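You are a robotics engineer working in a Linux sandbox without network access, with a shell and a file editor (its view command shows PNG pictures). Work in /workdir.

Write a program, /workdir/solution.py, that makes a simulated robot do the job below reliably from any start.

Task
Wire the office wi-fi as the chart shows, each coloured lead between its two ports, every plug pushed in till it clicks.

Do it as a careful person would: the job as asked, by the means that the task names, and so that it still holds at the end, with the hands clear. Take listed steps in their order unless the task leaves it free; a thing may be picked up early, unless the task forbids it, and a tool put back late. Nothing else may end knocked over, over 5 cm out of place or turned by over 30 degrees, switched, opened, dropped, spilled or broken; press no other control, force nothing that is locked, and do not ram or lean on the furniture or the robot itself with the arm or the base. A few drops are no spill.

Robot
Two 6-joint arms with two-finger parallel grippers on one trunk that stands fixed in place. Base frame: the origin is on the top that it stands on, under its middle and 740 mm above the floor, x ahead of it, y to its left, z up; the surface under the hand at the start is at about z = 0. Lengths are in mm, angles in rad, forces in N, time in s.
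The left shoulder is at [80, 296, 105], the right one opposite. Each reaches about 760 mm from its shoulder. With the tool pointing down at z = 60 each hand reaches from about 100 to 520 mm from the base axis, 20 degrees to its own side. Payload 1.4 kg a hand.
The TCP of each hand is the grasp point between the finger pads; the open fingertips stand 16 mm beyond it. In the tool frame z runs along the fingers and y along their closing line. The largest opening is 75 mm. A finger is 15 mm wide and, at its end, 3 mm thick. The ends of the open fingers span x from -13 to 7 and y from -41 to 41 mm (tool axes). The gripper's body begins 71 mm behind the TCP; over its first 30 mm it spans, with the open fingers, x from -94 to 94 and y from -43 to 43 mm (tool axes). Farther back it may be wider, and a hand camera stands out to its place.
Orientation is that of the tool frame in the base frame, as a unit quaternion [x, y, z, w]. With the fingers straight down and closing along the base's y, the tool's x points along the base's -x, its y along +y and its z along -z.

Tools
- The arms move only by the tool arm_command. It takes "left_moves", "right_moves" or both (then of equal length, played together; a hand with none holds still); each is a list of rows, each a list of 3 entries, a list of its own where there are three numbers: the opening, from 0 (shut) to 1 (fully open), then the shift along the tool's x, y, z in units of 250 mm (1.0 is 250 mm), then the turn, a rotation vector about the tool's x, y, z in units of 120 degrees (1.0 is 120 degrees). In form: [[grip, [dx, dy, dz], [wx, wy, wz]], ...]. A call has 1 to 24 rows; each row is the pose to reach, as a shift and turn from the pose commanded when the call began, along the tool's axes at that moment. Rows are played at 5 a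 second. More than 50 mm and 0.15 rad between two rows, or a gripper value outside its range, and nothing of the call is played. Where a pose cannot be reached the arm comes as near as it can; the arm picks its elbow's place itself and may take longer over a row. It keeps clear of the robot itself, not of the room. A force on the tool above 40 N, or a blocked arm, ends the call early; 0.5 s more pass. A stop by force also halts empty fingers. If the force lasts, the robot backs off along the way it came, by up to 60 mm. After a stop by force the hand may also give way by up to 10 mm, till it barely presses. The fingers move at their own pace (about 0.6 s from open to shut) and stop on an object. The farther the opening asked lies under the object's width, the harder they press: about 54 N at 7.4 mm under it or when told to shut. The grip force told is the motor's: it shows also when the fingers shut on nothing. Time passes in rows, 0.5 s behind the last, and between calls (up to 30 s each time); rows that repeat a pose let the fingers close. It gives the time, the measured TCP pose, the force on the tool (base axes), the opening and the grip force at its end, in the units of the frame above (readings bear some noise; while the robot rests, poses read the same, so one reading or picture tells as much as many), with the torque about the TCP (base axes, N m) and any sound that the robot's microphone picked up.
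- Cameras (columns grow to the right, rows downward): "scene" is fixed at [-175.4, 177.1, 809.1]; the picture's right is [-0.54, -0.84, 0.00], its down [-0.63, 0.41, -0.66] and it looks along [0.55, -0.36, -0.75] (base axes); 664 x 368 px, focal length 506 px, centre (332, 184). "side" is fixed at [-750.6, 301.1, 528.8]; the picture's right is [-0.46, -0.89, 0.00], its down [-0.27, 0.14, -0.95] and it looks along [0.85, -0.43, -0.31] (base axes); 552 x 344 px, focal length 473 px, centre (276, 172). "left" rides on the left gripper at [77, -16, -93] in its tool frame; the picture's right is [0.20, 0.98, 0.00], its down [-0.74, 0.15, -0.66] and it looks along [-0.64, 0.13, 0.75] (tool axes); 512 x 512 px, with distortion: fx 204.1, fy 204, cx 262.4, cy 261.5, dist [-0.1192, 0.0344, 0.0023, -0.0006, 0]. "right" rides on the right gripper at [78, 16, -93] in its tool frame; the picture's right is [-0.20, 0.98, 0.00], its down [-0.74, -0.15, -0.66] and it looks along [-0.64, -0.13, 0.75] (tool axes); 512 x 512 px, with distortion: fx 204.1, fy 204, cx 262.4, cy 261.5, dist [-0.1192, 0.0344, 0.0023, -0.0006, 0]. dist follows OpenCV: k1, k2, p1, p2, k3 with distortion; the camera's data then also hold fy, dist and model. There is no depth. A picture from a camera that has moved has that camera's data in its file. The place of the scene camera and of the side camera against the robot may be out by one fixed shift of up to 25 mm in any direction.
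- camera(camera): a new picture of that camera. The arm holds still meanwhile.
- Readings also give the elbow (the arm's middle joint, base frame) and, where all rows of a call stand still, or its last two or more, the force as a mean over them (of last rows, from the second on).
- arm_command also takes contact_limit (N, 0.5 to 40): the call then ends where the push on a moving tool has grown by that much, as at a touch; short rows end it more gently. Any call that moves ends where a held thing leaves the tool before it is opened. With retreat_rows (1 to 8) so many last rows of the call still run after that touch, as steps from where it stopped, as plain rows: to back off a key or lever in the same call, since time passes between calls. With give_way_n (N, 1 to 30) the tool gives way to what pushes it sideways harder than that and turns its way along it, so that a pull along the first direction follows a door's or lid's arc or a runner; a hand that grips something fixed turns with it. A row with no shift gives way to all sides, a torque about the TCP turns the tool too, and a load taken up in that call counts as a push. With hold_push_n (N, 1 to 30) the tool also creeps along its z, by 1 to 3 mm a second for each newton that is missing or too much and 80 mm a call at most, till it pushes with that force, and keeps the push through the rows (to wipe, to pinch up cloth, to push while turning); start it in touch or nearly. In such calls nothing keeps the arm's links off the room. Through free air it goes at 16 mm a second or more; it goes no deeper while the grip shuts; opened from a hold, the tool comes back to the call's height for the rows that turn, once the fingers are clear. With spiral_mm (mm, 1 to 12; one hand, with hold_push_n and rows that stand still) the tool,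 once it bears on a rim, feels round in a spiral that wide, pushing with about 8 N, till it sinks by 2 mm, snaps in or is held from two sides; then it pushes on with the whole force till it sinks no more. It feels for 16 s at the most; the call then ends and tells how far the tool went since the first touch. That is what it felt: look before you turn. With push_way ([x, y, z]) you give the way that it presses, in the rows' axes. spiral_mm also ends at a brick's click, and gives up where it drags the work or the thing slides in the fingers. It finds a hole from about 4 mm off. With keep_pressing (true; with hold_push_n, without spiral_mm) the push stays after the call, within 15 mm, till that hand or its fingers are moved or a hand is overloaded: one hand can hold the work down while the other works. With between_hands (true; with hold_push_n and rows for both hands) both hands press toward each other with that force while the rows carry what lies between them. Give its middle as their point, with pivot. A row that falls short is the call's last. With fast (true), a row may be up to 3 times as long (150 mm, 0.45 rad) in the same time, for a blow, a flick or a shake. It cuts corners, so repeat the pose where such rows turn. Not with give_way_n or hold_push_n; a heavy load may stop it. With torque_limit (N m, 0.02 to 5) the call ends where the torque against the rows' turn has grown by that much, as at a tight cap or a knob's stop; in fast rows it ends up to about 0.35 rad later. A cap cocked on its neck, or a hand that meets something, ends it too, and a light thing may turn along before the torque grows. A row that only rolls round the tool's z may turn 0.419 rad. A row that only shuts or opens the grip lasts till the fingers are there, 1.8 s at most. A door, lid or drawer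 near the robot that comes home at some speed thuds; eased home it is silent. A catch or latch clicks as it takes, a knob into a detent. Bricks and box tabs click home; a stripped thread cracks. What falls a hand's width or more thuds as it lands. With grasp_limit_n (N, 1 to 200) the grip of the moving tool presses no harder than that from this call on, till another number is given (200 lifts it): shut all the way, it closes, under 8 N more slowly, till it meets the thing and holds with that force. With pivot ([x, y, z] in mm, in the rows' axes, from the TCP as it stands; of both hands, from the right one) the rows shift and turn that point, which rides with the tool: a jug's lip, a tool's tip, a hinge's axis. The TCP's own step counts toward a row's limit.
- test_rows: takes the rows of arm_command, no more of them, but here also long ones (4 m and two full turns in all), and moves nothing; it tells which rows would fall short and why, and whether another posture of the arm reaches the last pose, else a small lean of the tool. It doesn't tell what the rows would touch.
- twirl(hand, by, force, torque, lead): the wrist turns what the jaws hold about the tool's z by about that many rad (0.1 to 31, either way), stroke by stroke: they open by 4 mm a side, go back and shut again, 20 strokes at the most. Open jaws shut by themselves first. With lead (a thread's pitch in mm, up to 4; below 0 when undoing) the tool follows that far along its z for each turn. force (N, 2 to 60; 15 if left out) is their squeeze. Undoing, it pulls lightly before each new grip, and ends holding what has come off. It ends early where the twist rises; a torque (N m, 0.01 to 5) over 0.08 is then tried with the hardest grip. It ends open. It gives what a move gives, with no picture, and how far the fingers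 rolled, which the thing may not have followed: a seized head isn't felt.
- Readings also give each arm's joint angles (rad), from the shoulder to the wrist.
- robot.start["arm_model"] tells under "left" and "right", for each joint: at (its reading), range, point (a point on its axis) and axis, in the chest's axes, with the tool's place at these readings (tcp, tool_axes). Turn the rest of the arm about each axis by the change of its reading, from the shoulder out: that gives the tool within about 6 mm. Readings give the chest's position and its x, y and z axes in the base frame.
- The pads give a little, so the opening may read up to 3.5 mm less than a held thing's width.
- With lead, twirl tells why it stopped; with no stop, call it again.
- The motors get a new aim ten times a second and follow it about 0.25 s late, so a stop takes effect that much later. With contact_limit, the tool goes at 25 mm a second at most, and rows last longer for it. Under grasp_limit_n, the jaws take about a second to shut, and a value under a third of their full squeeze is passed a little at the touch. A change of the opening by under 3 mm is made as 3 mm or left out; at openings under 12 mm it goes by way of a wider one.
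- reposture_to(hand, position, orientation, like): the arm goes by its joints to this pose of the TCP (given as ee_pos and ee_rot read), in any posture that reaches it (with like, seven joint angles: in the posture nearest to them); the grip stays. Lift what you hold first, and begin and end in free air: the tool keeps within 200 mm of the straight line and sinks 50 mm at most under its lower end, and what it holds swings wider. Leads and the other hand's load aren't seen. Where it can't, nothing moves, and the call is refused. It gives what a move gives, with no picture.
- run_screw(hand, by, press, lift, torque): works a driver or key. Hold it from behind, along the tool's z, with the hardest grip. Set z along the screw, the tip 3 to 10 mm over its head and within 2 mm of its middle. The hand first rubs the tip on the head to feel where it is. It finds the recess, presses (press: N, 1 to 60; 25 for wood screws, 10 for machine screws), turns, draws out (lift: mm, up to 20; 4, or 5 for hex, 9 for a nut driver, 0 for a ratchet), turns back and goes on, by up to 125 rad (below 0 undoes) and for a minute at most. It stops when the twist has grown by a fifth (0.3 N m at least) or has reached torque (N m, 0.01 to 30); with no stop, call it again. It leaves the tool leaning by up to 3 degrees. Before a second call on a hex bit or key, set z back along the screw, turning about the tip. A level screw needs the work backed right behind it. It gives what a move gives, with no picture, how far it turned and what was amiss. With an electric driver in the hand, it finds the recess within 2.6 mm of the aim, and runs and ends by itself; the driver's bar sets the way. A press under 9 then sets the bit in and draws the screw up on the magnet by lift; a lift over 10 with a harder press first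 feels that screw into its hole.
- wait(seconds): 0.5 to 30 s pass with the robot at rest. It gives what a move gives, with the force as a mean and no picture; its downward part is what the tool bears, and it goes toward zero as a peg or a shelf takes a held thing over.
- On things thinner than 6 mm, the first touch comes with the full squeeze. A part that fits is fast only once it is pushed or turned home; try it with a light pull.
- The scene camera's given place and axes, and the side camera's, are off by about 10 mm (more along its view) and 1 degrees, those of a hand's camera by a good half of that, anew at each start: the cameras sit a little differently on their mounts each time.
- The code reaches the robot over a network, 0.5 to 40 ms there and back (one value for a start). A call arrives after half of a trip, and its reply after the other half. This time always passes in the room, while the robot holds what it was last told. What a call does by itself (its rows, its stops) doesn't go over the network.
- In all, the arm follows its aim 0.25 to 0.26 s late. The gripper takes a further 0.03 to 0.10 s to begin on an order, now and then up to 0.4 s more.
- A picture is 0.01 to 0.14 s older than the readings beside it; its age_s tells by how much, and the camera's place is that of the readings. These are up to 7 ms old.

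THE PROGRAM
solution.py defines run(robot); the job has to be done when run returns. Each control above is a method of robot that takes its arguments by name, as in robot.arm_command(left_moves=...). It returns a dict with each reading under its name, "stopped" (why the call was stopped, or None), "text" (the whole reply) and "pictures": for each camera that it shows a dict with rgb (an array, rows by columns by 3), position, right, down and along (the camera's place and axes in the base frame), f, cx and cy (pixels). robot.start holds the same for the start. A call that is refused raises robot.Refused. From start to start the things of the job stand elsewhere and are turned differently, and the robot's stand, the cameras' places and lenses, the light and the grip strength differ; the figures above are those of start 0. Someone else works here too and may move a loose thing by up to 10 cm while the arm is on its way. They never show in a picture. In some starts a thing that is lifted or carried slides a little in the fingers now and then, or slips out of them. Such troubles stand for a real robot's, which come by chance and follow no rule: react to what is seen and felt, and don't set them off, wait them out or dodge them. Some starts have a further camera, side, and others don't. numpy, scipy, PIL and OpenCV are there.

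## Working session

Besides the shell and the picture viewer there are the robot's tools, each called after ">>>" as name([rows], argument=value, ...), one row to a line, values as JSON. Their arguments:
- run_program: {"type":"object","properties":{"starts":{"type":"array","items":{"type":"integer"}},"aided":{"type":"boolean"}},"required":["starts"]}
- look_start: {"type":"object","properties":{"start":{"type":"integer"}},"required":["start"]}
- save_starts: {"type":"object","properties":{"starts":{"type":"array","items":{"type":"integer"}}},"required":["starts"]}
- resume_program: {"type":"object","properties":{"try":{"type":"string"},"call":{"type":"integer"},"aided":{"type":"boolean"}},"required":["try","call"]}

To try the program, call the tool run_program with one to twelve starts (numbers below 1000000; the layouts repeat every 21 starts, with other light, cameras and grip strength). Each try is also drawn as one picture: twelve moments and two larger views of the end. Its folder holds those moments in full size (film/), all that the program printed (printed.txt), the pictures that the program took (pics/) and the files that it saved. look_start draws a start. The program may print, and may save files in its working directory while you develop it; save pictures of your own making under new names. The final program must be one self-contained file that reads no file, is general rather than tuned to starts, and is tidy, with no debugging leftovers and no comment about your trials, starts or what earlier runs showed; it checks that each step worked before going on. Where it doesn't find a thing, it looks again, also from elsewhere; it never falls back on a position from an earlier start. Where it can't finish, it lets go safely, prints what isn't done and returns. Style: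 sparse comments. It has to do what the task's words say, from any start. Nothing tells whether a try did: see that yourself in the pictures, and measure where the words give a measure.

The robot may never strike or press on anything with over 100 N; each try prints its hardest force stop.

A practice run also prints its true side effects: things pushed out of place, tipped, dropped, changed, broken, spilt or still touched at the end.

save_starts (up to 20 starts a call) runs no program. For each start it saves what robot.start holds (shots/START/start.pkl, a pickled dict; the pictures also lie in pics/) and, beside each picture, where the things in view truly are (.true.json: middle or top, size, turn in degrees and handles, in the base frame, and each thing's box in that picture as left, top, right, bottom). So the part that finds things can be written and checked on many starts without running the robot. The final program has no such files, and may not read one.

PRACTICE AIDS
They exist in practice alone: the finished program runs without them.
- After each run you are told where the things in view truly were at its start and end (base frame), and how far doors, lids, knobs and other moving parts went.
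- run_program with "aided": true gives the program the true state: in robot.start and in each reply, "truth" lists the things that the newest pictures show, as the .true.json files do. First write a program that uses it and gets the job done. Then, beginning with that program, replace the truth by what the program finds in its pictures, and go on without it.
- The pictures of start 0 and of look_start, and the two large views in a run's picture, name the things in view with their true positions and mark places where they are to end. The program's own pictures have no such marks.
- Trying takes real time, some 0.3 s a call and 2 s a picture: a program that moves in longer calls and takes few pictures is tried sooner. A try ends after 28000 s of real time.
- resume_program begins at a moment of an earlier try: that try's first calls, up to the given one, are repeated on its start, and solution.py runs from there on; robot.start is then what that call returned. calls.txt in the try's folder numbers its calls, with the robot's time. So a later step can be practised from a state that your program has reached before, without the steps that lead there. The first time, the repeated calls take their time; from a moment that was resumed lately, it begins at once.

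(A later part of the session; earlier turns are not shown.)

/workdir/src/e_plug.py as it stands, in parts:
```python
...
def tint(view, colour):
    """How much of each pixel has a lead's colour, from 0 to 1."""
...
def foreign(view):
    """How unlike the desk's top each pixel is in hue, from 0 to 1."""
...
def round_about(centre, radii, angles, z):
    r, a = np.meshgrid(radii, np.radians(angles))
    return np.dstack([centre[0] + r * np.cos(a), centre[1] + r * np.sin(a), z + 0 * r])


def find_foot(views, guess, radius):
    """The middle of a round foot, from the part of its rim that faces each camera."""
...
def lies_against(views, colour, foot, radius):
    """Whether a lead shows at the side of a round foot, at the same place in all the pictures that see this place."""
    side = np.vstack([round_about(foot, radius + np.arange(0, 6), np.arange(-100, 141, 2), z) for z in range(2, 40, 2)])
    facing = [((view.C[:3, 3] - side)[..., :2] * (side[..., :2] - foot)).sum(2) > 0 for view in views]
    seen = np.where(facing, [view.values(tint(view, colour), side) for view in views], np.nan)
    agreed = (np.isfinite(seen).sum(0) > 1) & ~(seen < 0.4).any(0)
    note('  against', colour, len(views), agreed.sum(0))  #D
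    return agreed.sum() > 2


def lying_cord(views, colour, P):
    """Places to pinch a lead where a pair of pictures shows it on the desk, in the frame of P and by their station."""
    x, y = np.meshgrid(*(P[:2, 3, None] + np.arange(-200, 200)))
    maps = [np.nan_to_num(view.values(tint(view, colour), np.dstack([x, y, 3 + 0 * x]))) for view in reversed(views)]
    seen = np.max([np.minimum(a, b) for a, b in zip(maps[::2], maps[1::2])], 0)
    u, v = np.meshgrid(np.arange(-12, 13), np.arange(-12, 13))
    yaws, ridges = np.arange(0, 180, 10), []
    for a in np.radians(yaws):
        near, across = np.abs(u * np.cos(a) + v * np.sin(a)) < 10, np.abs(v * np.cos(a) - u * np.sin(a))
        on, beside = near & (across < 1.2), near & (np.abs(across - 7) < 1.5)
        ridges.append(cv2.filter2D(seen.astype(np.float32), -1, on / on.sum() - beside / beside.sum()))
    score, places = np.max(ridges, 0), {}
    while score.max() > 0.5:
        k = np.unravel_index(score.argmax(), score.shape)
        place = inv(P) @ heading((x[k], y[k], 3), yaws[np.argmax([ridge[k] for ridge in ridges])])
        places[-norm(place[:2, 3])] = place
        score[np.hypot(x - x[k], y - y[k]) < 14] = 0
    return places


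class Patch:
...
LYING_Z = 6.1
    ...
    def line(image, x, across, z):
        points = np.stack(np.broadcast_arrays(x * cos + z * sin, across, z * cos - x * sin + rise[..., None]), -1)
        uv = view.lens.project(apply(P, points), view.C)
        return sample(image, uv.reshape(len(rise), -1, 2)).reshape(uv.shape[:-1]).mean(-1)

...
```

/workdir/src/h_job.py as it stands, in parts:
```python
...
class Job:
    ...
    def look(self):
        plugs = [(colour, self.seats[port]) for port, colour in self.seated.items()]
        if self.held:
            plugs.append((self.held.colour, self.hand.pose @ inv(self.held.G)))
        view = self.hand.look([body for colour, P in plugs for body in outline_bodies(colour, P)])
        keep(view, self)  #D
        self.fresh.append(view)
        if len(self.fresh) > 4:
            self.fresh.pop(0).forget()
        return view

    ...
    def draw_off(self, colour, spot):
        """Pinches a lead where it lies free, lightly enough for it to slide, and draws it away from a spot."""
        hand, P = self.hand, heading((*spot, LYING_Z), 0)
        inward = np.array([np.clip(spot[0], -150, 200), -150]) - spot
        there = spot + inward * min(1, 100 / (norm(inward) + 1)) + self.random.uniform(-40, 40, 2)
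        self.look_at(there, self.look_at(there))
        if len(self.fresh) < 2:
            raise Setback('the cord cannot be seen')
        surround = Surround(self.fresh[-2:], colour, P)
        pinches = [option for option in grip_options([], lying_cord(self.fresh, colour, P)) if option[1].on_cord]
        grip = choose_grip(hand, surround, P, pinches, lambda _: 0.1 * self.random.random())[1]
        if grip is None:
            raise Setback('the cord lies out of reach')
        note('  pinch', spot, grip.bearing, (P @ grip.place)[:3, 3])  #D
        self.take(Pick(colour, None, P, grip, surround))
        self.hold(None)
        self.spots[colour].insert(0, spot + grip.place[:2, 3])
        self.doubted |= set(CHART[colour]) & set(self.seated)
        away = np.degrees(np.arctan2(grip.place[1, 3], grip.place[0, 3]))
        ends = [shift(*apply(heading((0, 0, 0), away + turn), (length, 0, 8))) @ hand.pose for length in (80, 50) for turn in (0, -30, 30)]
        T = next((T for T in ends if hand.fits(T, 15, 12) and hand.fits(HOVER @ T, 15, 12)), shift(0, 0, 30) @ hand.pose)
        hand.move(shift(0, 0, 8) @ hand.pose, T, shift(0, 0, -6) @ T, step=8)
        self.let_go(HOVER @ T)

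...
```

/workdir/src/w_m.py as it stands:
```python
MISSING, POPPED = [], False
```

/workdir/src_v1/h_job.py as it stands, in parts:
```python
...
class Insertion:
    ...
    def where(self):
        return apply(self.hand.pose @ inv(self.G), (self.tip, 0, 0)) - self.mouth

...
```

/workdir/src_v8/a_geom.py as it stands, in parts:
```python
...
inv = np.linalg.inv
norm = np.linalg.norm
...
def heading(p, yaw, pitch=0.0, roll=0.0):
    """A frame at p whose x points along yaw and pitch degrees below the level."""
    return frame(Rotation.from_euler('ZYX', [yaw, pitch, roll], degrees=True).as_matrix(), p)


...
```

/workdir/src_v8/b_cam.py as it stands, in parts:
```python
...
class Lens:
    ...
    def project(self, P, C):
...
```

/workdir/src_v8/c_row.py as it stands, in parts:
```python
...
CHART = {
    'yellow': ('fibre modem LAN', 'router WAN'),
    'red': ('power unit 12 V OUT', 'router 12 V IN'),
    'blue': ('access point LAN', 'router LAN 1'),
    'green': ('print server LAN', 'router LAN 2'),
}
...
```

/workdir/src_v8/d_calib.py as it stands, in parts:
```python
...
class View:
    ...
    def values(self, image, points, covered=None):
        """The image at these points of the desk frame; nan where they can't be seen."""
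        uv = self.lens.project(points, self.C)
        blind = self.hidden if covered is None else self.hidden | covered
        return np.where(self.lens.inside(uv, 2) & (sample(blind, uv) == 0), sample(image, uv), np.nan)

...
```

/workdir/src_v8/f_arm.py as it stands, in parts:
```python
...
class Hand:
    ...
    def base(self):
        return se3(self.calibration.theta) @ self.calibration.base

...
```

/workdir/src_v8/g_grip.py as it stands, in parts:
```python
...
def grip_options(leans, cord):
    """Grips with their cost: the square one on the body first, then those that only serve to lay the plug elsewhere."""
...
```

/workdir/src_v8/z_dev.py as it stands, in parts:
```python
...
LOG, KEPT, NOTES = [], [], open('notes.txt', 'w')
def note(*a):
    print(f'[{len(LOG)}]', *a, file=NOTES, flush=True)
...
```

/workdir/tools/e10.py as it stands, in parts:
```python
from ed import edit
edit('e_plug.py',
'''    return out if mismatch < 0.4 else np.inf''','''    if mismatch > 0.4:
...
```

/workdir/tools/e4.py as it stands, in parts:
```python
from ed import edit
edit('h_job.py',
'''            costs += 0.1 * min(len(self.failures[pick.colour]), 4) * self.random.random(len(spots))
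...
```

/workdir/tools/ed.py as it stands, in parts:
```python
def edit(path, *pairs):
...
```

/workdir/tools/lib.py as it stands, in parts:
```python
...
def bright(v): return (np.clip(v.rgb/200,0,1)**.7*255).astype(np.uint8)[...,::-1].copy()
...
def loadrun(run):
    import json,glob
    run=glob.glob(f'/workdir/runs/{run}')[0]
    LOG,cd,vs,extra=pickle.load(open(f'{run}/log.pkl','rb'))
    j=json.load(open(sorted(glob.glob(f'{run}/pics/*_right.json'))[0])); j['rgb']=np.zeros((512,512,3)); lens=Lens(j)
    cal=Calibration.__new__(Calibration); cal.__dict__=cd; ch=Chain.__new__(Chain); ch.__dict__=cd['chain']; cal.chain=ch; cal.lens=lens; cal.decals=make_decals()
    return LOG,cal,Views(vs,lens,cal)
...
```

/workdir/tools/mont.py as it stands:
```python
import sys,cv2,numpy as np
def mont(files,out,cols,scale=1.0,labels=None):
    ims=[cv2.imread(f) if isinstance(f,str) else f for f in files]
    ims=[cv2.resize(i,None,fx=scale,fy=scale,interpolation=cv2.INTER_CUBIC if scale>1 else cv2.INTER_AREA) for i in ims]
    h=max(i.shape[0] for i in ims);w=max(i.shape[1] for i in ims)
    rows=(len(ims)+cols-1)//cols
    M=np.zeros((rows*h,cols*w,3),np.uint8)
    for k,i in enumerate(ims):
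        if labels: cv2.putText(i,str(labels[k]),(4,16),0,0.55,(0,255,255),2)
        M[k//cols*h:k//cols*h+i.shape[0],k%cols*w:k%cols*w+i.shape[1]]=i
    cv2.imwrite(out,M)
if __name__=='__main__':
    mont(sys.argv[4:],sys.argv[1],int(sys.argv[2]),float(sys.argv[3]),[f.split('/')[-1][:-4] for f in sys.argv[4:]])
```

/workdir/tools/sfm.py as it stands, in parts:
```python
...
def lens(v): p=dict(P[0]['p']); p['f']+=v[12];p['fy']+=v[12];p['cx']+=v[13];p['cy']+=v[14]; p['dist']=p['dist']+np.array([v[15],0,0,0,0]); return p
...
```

View /workdir/view/a.png

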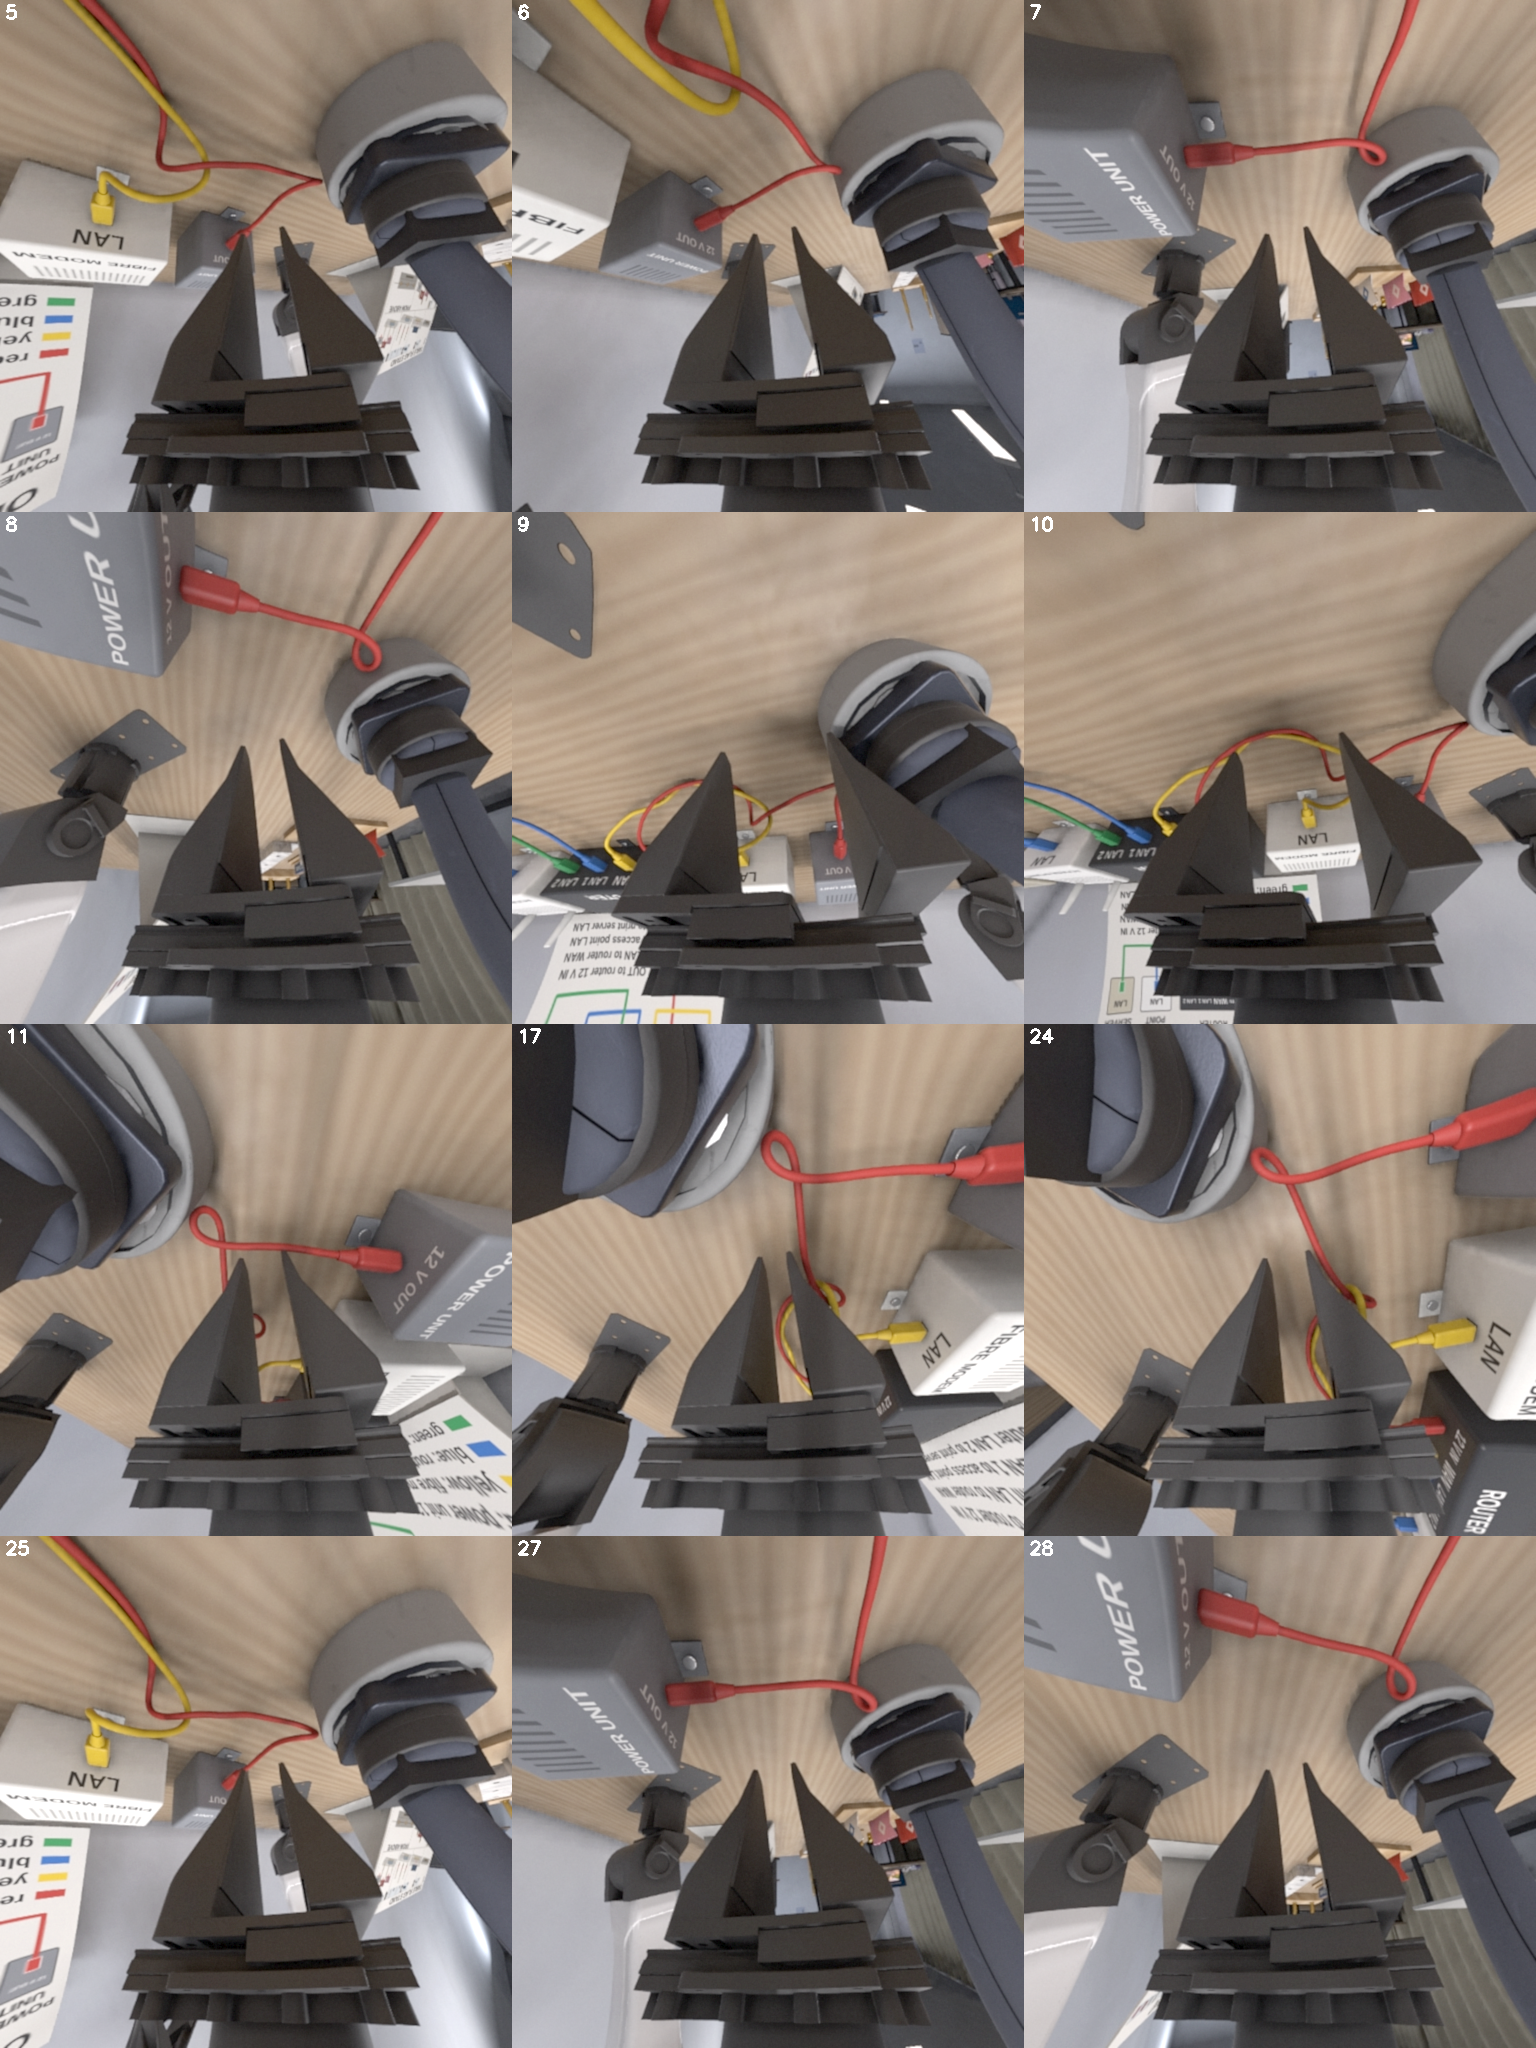

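```bash
cd /workdir/tools; python - <<'E'
from ed import edit
edit('e_plug.py',
('def lying_cord', '    u, v = np.meshgrid(np.arange(-12, 13)'),
'''def cord_places(views, colour, P):
    """Places to pinch a lead, in the frame of P and by their station. Two pictures have to show it, off the desk three."""
    x, y = np.meshgrid(*(P[:2, 3, None] + np.arange(-200, 200)))
    levels, layers = np.arange(3, 52, 3), []
    for z in levels:
        maps = np.array([view.values(tint(view, colour), np.dstack([x, y, z + 0 * x])) for view in views])
        layers.append(np.where(np.isfinite(maps).sum(0) > (1 if z == 3 else 2), np.fmin.reduce(maps), 0))
    seen = np.max(layers, 0)
''',
'''        place = inv(P) @ heading((x[k], y[k], 3), yaws[np.argmax([ridge[k] for ridge in ridges])])
        places[-norm(place[:2, 3])] = place
        score[np.hypot(x - x[k], y - y[k]) < 14] = 0
''',
'''        distance = np.hypot(x - x[k], y - y[k])
        z = levels[np.argmax([layer[distance < 4].sum() for layer in layers])]
        place = inv(P) @ heading((x[k], y[k], max(z - 4, 3)), yaws[np.argmax([ridge[k] for ridge in ridges])])
        places[-norm(place[:2, 3])] = place
        score[distance < 14] = 0
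''',
"    score, places = np.max(ridges, 0), {}\n", "    score, places = np.max(ridges, 0), {}\n    global DBG; DBG = seen, levels[np.argmax(layers, 0)]  #D\n")
edit('h_job.py','lying_cord(','cord_places(','len(self.fresh) > 4','len(self.fresh) > 6')
E
cat > cp.py <<'E'
from lib import *
import lib
ims=[]
for arg in sys.argv[1:]:
    run,col,ids,spot=arg.split(':'); LOG,cal,V=loadrun(run); spot=np.array(eval(spot),float); P=heading((*spot,LYING_Z),0)
    t=time.time(); pl=cord_places([V[int(i)] for i in ids.split(',')],col,P); seen,h=lib.DBG
    im=cv2.applyColorMap(np.uint8(h*5),cv2.COLORMAP_JET)*seen[...,None]; im=np.uint8(im)
    for p in pl.values():
        c=p[:2,3]+200; d=p[:2,0]*5; cv2.line(im,tuple(np.int32(c-[d[1],-d[0]])),tuple(np.int32(c+[d[1],-d[0]])),(255,255,255),1)
    cv2.circle(im,(200,200),50,(255,0,255),1)
    print(arg,round(time.time()-t,1),[tuple(int(a) for a in (P@p)[:3,3]) for k,p in sorted(pl.items(),reverse=True)][:12]); ims.append(im[::-1])
while len(ims)%4: ims.append(ims[0]*0)
cv2.imwrite('/workdir/view/a.png',np.vstack([np.hstack(ims[k:k+4]) for k in range(0,len(ims),4)]))
E
F="(-357.4,-166.9)"; python cp.py 042_start318:red:5,6,7,8:$F 042_start318:red:5,6,7,8,9,10:$F 042_start318:red:12,13,14:$F 042_start318:red:12,13,14,15,16:$F 042_start318:red:18,19,20,21:$F 042_start318:red:18,19,20,21,22,23:$F 042_start318:red:25,26,27,28:$F 042_start318:yellow:25,26,27,28:$F; grep -l "  pinch" ../runs/0[23]*/notes.txt
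```

```text
042_start318:red:5,6,7,8:(-357.4,-166.9) 1.4 [(-324, -107, 20), (-314, -97, 32), (-302, -105, 20), (-315, -83, 29), (-288, -103, 23), (-273, -101, 29), (-317, -62, 32), (-318, -48, 32), (-226, -64, 3)]
042_start318:red:5,6,7,8,9,10:(-357.4,-166.9) 1.5 [(-327, -110, 23), (-315, -101, 32), (-301, -104, 20), (-314, -87, 32), (-287, -103, 23), (-272, -101, 29), (-317, -61, 32), (-258, -97, 32), (-319, -47, 32), (-238, -85, 35), (-230, -73, 29), (-210, -104, 3)]
042_start318:red:12,13,14:(-357.4,-166.9) 0.9 [(-327, -119, 29), (-322, -105, 23), (-314, -92, 29), (-297, -90, 47), (-284, -102, 26), (-270, -100, 29), (-318, -56, 32), (-318, -42, 32)]
042_start318:red:12,13,14,15,16:(-357.4,-166.9) 1.3 [(-317, -108, 32), (-300, -104, 20), (-286, -102, 23), (-316, -79, 29), (-297, -90, 47), (-318, -56, 32), (-260, -97, 32), (-319, -42, 32), (-247, -90, 32), (-237, -80, 32), (-207, -106, 3), (-224, -74, 3)]
042_start318:red:18,19,20,21:(-357.4,-166.9) 1.0 [(-316, -108, 32), (-314, -94, 32), (-298, -104, 23), (-315, -80, 32), (-284, -102, 26), (-316, -66, 32), (-270, -100, 29), (-318, -50, 32), (-226, -63, 3)]
042_start318:red:18,19,20,21,22,23:(-357.4,-166.9) 1.6 [(-317, -111, 32), (-313, -95, 32), (-299, -104, 23), (-314, -81, 32), (-285, -102, 23), (-316, -66, 32), (-270, -100, 29), (-317, -52, 32), (-256, -96, 32), (-317, -38, 32), (-239, -85, 35), (-230, -73, 29)]
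042_start318:red:25,26,27,28:(-357.4,-166.9) 1.1 [(-316, -111, 29), (-312, -96, 38), (-295, -104, 29), (-314, -82, 35), (-281, -100, 29), (-316, -68, 32), (-267, -96, 32), (-318, -51, 32)]
042_start318:yellow:25,26,27,28:(-357.4,-166.9) 1.1 []
../runs/021_start75/notes.txt
../runs/025_start69/notes.txt
../runs/030_start129/notes.txt
../runs/030_start132/notes.txt
../runs/031_start153/notes.txt
```

View /workdir/view/a.png

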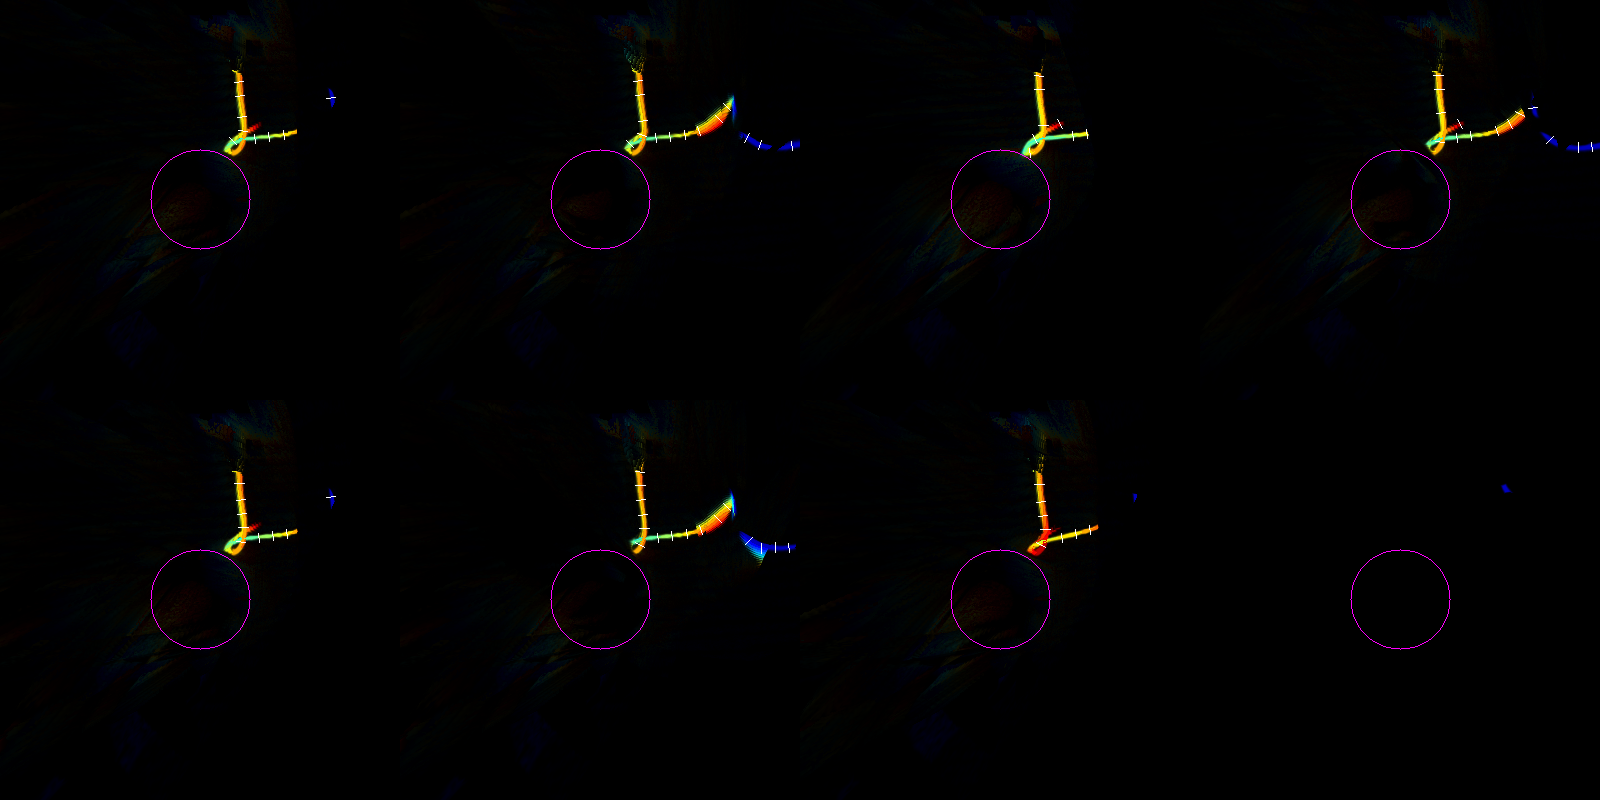

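```bash
cd /workdir/tools; for r in 021_start75 025_start69 030_start129 030_start132 031_start153; do echo $r; grep -h "  pinch\| view \|STEP" ../runs/$r/notes.txt | grep -B6 "  pinch" | cut -c1-130 | awk '/view/{printf "%s ", $3; next} {print}' ; done; grep -n "LIGHT_SQUEEZE" ../src/f_arm.py | head -2
```

```text
021_start75
[12] STEP yellow
5 6 7 8 [20]   pinch [-158.92  -10.99] (np.float64(-90.44335243676011), 20, 0, 0) [-186.92  -96.99    3.  ]
025_start69
10 11 12 13 14 15 [67]   pinch [-367.16 -173.3 ] (np.float64(-141.01418368376991), -15, 0, 0) [-226.16 -175.3     3.  ]
030_start129
54 55 56 57 58 59 [241]   pinch [-357.63 -164.51] (np.float64(-104.01922899156675), -15, 0, 0) [-293.63  -82.51    3.  ]
030_start132
153 154 155 156 157 158 [601]   pinch [130.07  27.11] (np.float64(-123.47064428438041), -15, 180, 0) [149.07 -94.89   3.  ]
159 [606] STEP blue
160 161 162 163 [614]   pinch [130.21  20.67] (np.float64(-71.06335201775947), 20, 0, 0) [147.21 -48.33   3.  ]
--
166 167 168 169 170 171 [633]   pinch [130.02  21.68] (np.float64(-71.386273190299), 0, 180, 0) [144.02 -48.32   3.  ]
--
174 175 176 177 178 179 [652]   pinch [130.1   21.68] (np.float64(-66.2872536767062), 35, 0, 0) [143.1  -43.32   3.  ]
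--
182 183 184 185 186 187 [671]   pinch [129.71  22.89] (np.float64(-120.50726119201282), -15, 180, 0) [148.71 -96.11   3.  ]
--
189 190 191 192 193 194 [688]   pinch [130.02  25.19] (np.float64(-66.06814663663572), 20, 0, 0) [133.02 -40.81   3.  ]
--
196 197 198 199 200 201 [705]   pinch [130.11  24.68] (np.float64(-128.191263352851), 0, 180, 0) [ 137.11 -103.32    3.  ]
031_start153
52 53 54 55 56 57 [221]   pinch [81.  0.] (np.float64(-181.23189564753773), 0, 180, 0) [ 228. -106.    3.]
--
75 76 77 78 79 80 [278]   pinch [81.  0.] (np.float64(-181.46349495146399), 0, 180, 0) [ 229. -105.    3.]
--
96 97 98 99 100 101 [331]   pinch [81.  0.] (np.float64(-183.0027322200409), 0, 180, 0) [ 228. -109.    3.]
4:FULL_SQUEEZE, SLOW_SQUEEZE, LIGHT_SQUEEZE = 200, 7, 2
```

```bash
cd /workdir/tools; grep -h "STEP\|  pinch" ../runs/031_start153/notes.txt | grep -B1 pinch | cut -c1-60; python cp.py "021_start75:yellow:5,6,7,8:(-158.9,-11)" "025_start69:red:14,15:(-367,-173)" "030_start129:red:56,57,58,59:(-357.6,-164.5)" "030_start132:blue:160,161,162,163:(130,21)" "030_start132:blue:168,169,170,171:(130,21)" "031_start153:green:54,55,56,57:(81,0)" "031_start153:green:52,53,54,55,56,57:(81,0)" "031_start153:green:75,76,77,78,79,80:(81,0)"
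```

```text
[184] STEP green
[221]   pinch [81.  0.] (np.float64(-181.23189564753773), 0,
[241] STEP green
[278]   pinch [81.  0.] (np.float64(-181.46349495146399), 0,
[298] STEP green
[331]   pinch [81.  0.] (np.float64(-183.0027322200409), 0, 
021_start75:yellow:5,6,7,8:(-158.9,-11) 1.4 [(-150, -8, 8), (-169, -19, 20), (-183, -23, 20), (-188, -37, 23), (-189, -51, 26), (-199, -61, 32), (-189, -75, 26), (-188, -89, 23), (-187, -103, 23), (-173, -107, 17), (-163, -118, 11), (-155, -130, 8)]
025_start69:red:14,15:(-367,-173) 0.6 [(-285, -61, 3), (-297, -52, 3), (-226, -177, 3), (-263, -74, 3), (-224, -191, 3), (-250, -81, 3), (-216, -204, 3), (-202, -208, 3), (-187, -199, 3), (-178, -188, 3)]
030_start129:red:56,57,58,59:(-357.6,-164.5) 1.0 [(-327, -108, 23), (-333, -93, 8), (-293, -109, 26), (-278, -110, 26), (-259, -108, 29), (-316, -56, 35), (-245, -104, 29), (-320, -42, 29), (-233, -94, 26), (-215, -111, 3), (-202, -118, 5), (-187, -121, 8)]
030_start132:blue:160,161,162,163:(130,21) 1.0 [(131, 31, 3), (130, -15, 29), (127, -29, 32), (136, -51, 23), (113, -58, 26), (148, -59, 26), (100, -65, 26), (158, -69, 26), (87, -71, 26), (123, -87, 29), (165, -82, 26), (61, -70, 26)]
030_start132:blue:168,169,170,171:(130,21) 1.0 [(135, 18, 5), (140, -5, 17), (129, -19, 32), (126, -33, 32), (135, -52, 26), (118, -56, 26), (148, -58, 23), (124, -69, 29), (158, -68, 23), (93, -68, 29), (57, -53, 3), (147, -103, 3)]
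031_start153:green:54,55,56,57:(81,0) 1.0 [(178, -120, 14), (192, -114, 20), (171, -142, 3), (206, -115, 17), (220, -119, 14), (236, -123, 14), (173, -177, 3), (250, -127, 14), (176, -191, 3), (264, -129, 11), (278, -131, 17)]
031_start153:green:52,53,54,55,56,57:(81,0) 1.4 [(178, -121, 11), (191, -114, 20), (170, -133, 8), (169, -147, 5), (217, -119, 17), (231, -122, 14), (172, -172, 3), (176, -186, 3), (252, -127, 14), (179, -200, 3), (266, -130, 14), (280, -132, 20)]
031_start153:green:75,76,77,78,79,80:(81,0) 1.6 [(180, -119, 11), (171, -130, 8), (193, -113, 20), (171, -144, 3), (216, -119, 17), (174, -179, 3), (245, -126, 14), (178, -195, 3), (259, -129, 14), (280, -133, 20)]
```

View /workdir/view/a.png

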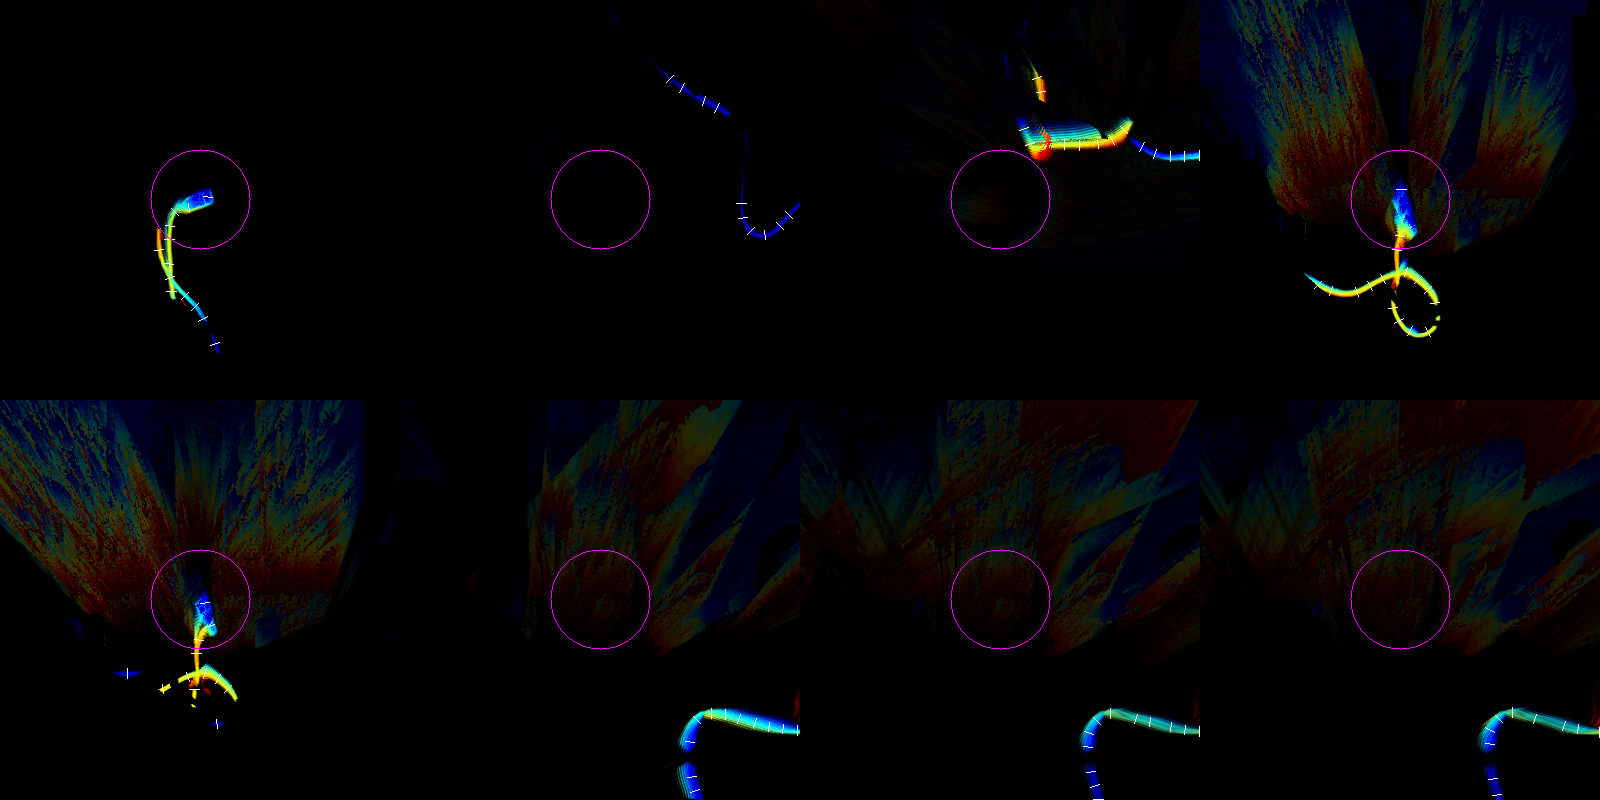

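```bash
cd /workdir/tools; python - <<'E'
from ed import edit
edit('e_plug.py',"    global DBG; DBG = seen, levels[np.argmax(layers, 0)]  #D\n","",
"radius + np.arange(0, 6), np.arange(-100, 141, 2)","radius + np.arange(0, 8), np.arange(-100, 141, 2)",
"    note('  against', colour, len(views), agreed.sum(0))  #D\n",
"""    wide = np.vstack([round_about(foot, radius + np.arange(-4, 30, 2), np.arange(-100, 141, 2), z) for z in range(2, 40, 2)])  #D
    wide = np.where([((view.C[:3, 3] - wide)[..., :2] * (wide[..., :2] - foot)).sum(2) > 0 for view in views], [view.values(tint(view, colour), wide) for view in views], np.nan)  #D
    note('  against', colour, len(views), agreed.sum(0), ((np.isfinite(wide).sum(0) > 1) & ~(wide < 0.4).any(0)).sum(0))  #D
""")
edit('h_job.py',
"""        pinches = [option for option in grip_options([], cord_places(self.fresh, colour, P)) if option[1].on_cord]
""",
"""        held_fast = [self.seats[port][:2, 3] - spot for port in CHART[colour] if port in self.seated]
        places = {station: place for station, place in cord_places(self.fresh, colour, P).items()
                  if all(norm(place[:2, 3] - plug) > 95 for plug in held_fast)}
        pinches = [option for option in grip_options([], places) if option[1].on_cord]
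""",
"Pinches a lead where it lies free, lightly","Pinches a lead where it is free, lightly")
E
cd /workdir; tools/build.sh z_dev.py w_m.py x_resume.py; grep -n "camera" runs/030_start129/calls.txt | tail -32 | tr '\n' ' '; grep "  foot\|  pinch\|SETBACK\|SEATED" runs/030_start129/notes.txt | cut -c1-110
```

```text
built 2125
195:195 252.9 s camera 201:201 265.3 s camera 208:208 279.1 s camera 210:210 281.0 s camera 212:212 286.1 s camera 218:218 296.4 s camera 225:225 309.8 s camera 227:227 312.1 s camera 229:229 314.4 s camera 231:231 319.6 s camera 237:237 329.9 s camera 244:244 343.9 s camera 247:247 345.8 s camera 250:250 347.6 s camera 254:254 350.5 s camera 265:265 366.8 s camera 267:267 368.2 s camera 269:269 371.7 s camera 274:274 381.1 s camera 282:282 396.9 s camera 285:285 399.4 s camera 288:288 400.8 s camera 291:291 402.1 s camera 298:298 406.5 s camera 304:304 414.4 s camera 307:307 417.4 s camera 310:310 419.2 s camera 312:312 420.8 s camera 314:314 422.8 s camera 316:316 424.1 s camera 318:318 426.6 s camera 320:320 428.7 s camera [28]   SEATED red power unit 12 V OUT True
[46]   SEATED yellow fibre modem LAN True
[65]   SEATED yellow router WAN True
[129]   SEATED red router 12 V IN True
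[161]   SEATED green print server LAN True
[178]   SEATED blue access point LAN True
[197]   SEATED blue router LAN 1 True
[230]   SEATED green router LAN 2 True
[237]   foot [-339.63 -154.51] [-357.63 -164.51]
[241]   pinch [-357.63 -164.51] (np.float64(-104.01922899156675), -15, 0, 0) [-293.63  -82.51    3.  ]
[243] SETBACK the cord is not where it was seen
[250]   foot [-339.63 -154.51] [-357.63 -164.51]
```

>>> resume_program(try="041_start318", call=296)

```text
start 318: the program ran to its end; ended at 543 s after 105 calls; force stops 0; side effects: none; picture: runs/043_start318/film.png
truly, at the start (base frame, mm): red lead middle [191.0, -141.0, 4.0]; red plug middle [219.0, -277.0, 6.0], turned -164.0 degrees; red plug middle [245.0, -263.0, 6.0], turned -163.0 degrees; yellow lead middle [208.0, -54.0, 5.0]; yellow plug middle [281.0, -140.0, 6.0], turned -128.0 degrees; yellow plug middle [302.0, -131.0, 6.0], turned -138.0 degrees; blue lead middle [471.0, -288.0, 3.0]; blue plug middle [380.0, -217.0, 6.0], turned 51.0 degrees; blue plug middle [404.0, -187.0, 6.0], turned 51.0 degrees; green lead middle [445.0, -407.0, 3.0]; green plug middle [323.0, -342.0, 6.0], turned 54.0 degrees; green plug middle [345.0, -311.0, 6.0], turned 54.0 degrees; wiring chart middle [541.0, 17.0, 163.0], turned -45.0 degrees
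truly, at the end (base frame, mm): red lead middle [152.0, -59.0, 29.0]; red plug middle [300.0, -88.0, 39.0], turned -143.0 degrees; red plug middle [132.0, 81.0, 38.0], turned -44.0 degrees; yellow lead middle [211.0, -95.0, 34.0]; yellow plug middle [339.0, -124.0, 38.0], turned -46.0 degrees; yellow plug middle [217.0, -4.0, 39.0], turned -42.0 degrees; blue lead middle [373.0, -291.0, 21.0]; blue plug middle [500.0, -284.0, 38.0], turned -45.0 degrees; blue plug middle [378.0, -162.0, 38.0], turned -45.0 degrees; green lead middle [419.0, -374.0, 20.0]; green plug middle [416.0, -200.0, 38.0], turned -45.0 degrees; green plug middle [592.0, -377.0, 38.0], turned -45.0 degrees; wiring chart middle [541.0, 17.0, 163.0], turned -45.0 degrees
All four leads are plugged in.
```

```bash
cd /workdir; grep -v "^\[[0-9]*\]         \|travel" runs/043_start318/notes.txt | cut -c1-220 | grep -v "against \(yellow\|blue\|green\)\|standing" | head -90
```

```text
[12] spots {'yellow': [array([-217.88,   17.73]), array([-38.42,  13.99]), array([-42.73,  33.16]), array([ 5.18, 15.1 ])], 'red': [array([-350.53,   29.63]), array([-106.07,   22.18]), array([-60.3 ,  14.99])], 'blue': 
[12] across 49
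[14]     view 5 marks 1 tool [-276.19 -106.69   97.57  139.17   30.2    -0.12] res [ 0.16 -0.15 -0.27]
[16]     view 6 marks 1 tool [-299.64  -78.85   94.81  164.98   29.94   -0.21] res [ 0.02  0.03 -0.09]
[18]     view 7 marks 1 tool [-338.34  -55.39   94.62 -165.61   24.78   -0.1 ] res [-0.16 -0.01  0.41]
[20]     view 8 marks 0 tool [-374.1   -57.84   96.52 -150.53   12.56   -0.11] res [-0.76 -0.41  0.18]
[20]   foot [-339.8  -157.45] [-359.8  -167.45]
[20]   against red 4 [ 0  0  0  0  2  2  5 13] [ 0  0  0  0  2  5 21 26 20 17 19 22 23 20 22 18 15]
[22]   viewpoint: the arm was stopped on its way
[24]     view 9 marks 3 tool [-197.66 -187.25   74.41   92.     10.01    0.03] res [ 0.05  0.14 -0.  ]
[24]   viewpoint: the hand would meet the robot's body
[26]     view 10 marks 4 tool [-277.01 -133.15   73.54   92.17    0.37    0.06] res [-0.16  0.2   0.04]
[26]   pinch [-359.8  -167.45] (np.float64(-108.40664186294121), 0, 0, 0) [-273.8  -101.45   29.  ]
[28]     view 11 marks 1 tool [-274.57 -101.05   76.62   10.44    0.03    0.23] res [ 0.53 -0.25 -0.19]
[31]   gripped [85.51 65.91 36.69 10.    0.02  0.  ] asked [85.31 65.88 37.   10.    0.    0.  ] width 2.5
[38]     view 12 marks 1 tool [-278.42 -106.23   94.88  139.19   29.76   -0.08] res [ 0.21 -0.01 -0.07]
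[40]     view 13 marks 1 tool [-300.58  -79.79   94.16  165.04   29.98   -0.15] res [0.15 0.09 0.17]
[42]     view 14 marks 1 tool [-337.26  -57.34   96.22 -165.53   25.26   -0.16] res [-0.78 -0.39  0.56]
[44]     view 15 marks 0 tool [-373.63  -57.99   97.   -150.26   12.54   -0.22] res [-0.81 -0.41  0.14]
[44]   foot [-339.8  -157.45] [-359.8  -167.45]
[44]   against red 4 [0 0 0 0 0 0 0 0] [0 0 0 0 0 0 0 0 0 0 0 0 0 0 5 6 7]
[46]     view 16 marks 2 tool [-247.65   20.98  117.95  124.31   19.57    0.45] res [-0.05  0.01  0.16]
[46]   INSPECT power unit 12 V OUT 0 True
[48]     view 17 marks 1 tool [-289.55  -39.22   70.17   91.     29.93   44.62] res [ 0.16 -0.2  -0.51]
[54]       tip [-0.36 10.12 -2.18] ang [-0.28 -0.39  0.  ] trim [0. 0. 0.]
[54]   pressed 24 (0, 0)
[55]       tip [ 0.5  10.18 -2.02] ang [-2.13  1.39 -0.69] trim [0. 0. 0.]
[55]   pressed 26 (0, 3.5)
[55]   SEATED red power unit 12 V OUT False
[60]     view 18 marks 5 tool [-202.79  -36.67   75.7    91.08   20.28    0.26] res [-0.38 -0.44 -0.13]
[60]   INSPECT fibre modem LAN 1 True
[61]   OFF [26.07 22.72  0.04 -0.09  0.08 -0.01]
[64]     view 19 marks 5 tool [-107.13  -37.24   79.82   88.29   26.77    4.76] res [-1.51  0.11 -0.45]
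[64]   INSPECT router 12 V IN 0 True
[66]     view 20 marks 5 tool [-83.76 -38.88  79.16  90.73  32.95   0.85] res [ 0.15 -0.2  -0.05]
[71]       tip [ 1.23  9.54 -2.42] ang [-0.22 -0.25 -0.58] trim [0. 0. 0.]
[71]   pressed 24 (0, 0)
[73]       tip [ 0.6   9.34 -2.27] ang [-0.34  2.8   0.08] trim [0. 0. 0.]
[73]   pressed 26 (0, 3.5)
[73]   SEATED red router 12 V IN False
[78]     view 21 marks 5 tool [ 49.22 -31.04  97.01  75.62   0.26  -0.01] res [ 0.74  0.24 -0.08]
[78]   INSPECT router WAN 1 True
[78]   INSPECT router LAN 1 -1 True
[78]   INSPECT router LAN 2 0 True
[80]     view 22 marks 2 tool [263.96 -50.05  77.63  16.57  10.17   0.16] res [ 0.21 -0.47 -0.03]
[80]   INSPECT access point LAN 1 True
[82]     view 23 marks 1 tool [380.49 -47.09  97.94  51.15  31.78  -0.26] res [-0.02 -0.41 -0.27]
[82]   INSPECT print server LAN 1 True
[83] cpu 22.062971896
```

```bash
cd /workdir; sed -n '/^\[20\]   against red/,/view 9/p;/^\[60\]   INSPECT/,/view 19/p' runs/043_start318/notes.txt | cut -c1-400; cd tools; cat > fo.py <<'E'
from lib import *
LOG,cal,V=loadrun(sys.argv[1]); ims=[]; ids=[int(a) for a in sys.argv[2].split(',')]
vs=[V[i] for i in ids]; mast=vs[0].base[:2,3]
print('all',find_foot(vs,mast,50),[find_foot([v],mast,50) for v in vs])
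for v in vs:
    im=bright(v); c=v.lens.project(np.array([-335,-140,20.]),v.C); o=np.clip(np.int32(c-90),0,332); k=4
    for im in (im,cv2.cvtColor(np.uint8(foreign(v)*255),cv2.COLOR_GRAY2BGR)):
        im=cv2.resize(im[o[1]:o[1]+180,o[0]:o[0]+180],None,fx=k,fy=k,interpolation=cv2.INTER_CUBIC)
        for foot,col in (((-356.5,-164),(255,0,255)),):
            for z in (0,42):
                uv=v.lens.project(round_about(foot,[50],np.arange(0,361,5),z)[:,0],v.C); cv2.polylines(im,[np.int32(((uv-o+.5)*k-.5)*16)],True,col,1,cv2.LINE_AA,4)
        ims.append(cv2.resize(im,(390,390),interpolation=cv2.INTER_AREA))
cv2.imwrite('/workdir/view/a.png',np.vstack([np.hstack(ims[k::2]) for k in range(2)]))
E
python fo.py 043_start318 5,6,7,8
```

```text
[20]   against red 4 [ 0  0  0  0  2  2  5 13] [ 0  0  0  0  2  5 21 26 20 17 19 22 23 20 22 18 15]
[20]         test 17 every row is in reach
[20]         test 12 every row is in reach
[20]   travel [-277.88 -176.06   75.     91.96    0.      0.  ]
[21]         arm 23 t 452.6 w 59.8 stopped in row 23 (right hand): the arm was blocked (arm near the robot's body); the commanded pose is now the measured one
[22]         rep 0 t 453.3 w 59.8
[22]   viewpoint: the arm was stopped on its way
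[22]   travel [-196.6  -186.79   75.     91.96   10.      0.  ]
[23]         arm 2 t 454.3 w 59.8
[24]     view 9 marks 3 tool [-197.66 -187.25   74.41   92.     10.01    0.03] res [ 0.05  0.14 -0.  ]
[60]   INSPECT fibre modem LAN 1 True
[60]   travel [-82.55 -17.58  95.    85.2   32.     0.  ]
[61]         arm 6 t 514.1 w 60.1
[61]   OFF [26.07 22.72  0.04 -0.09  0.08 -0.01]
[62]         rep 0 t 514.9 w 59.8
[63]         arm 1 t 515.7 w 60.1
[64]     view 19 marks 5 tool [-107.13  -37.24   79.82   88.29   26.77    4.76] res [-1.51  0.11 -0.45]
all [-359.58 -166.78] [array([-359.58, -166.78]), array([-359.58, -168.78]), array([-359.58, -168.78]), array([-347.58, -180.78])]
```

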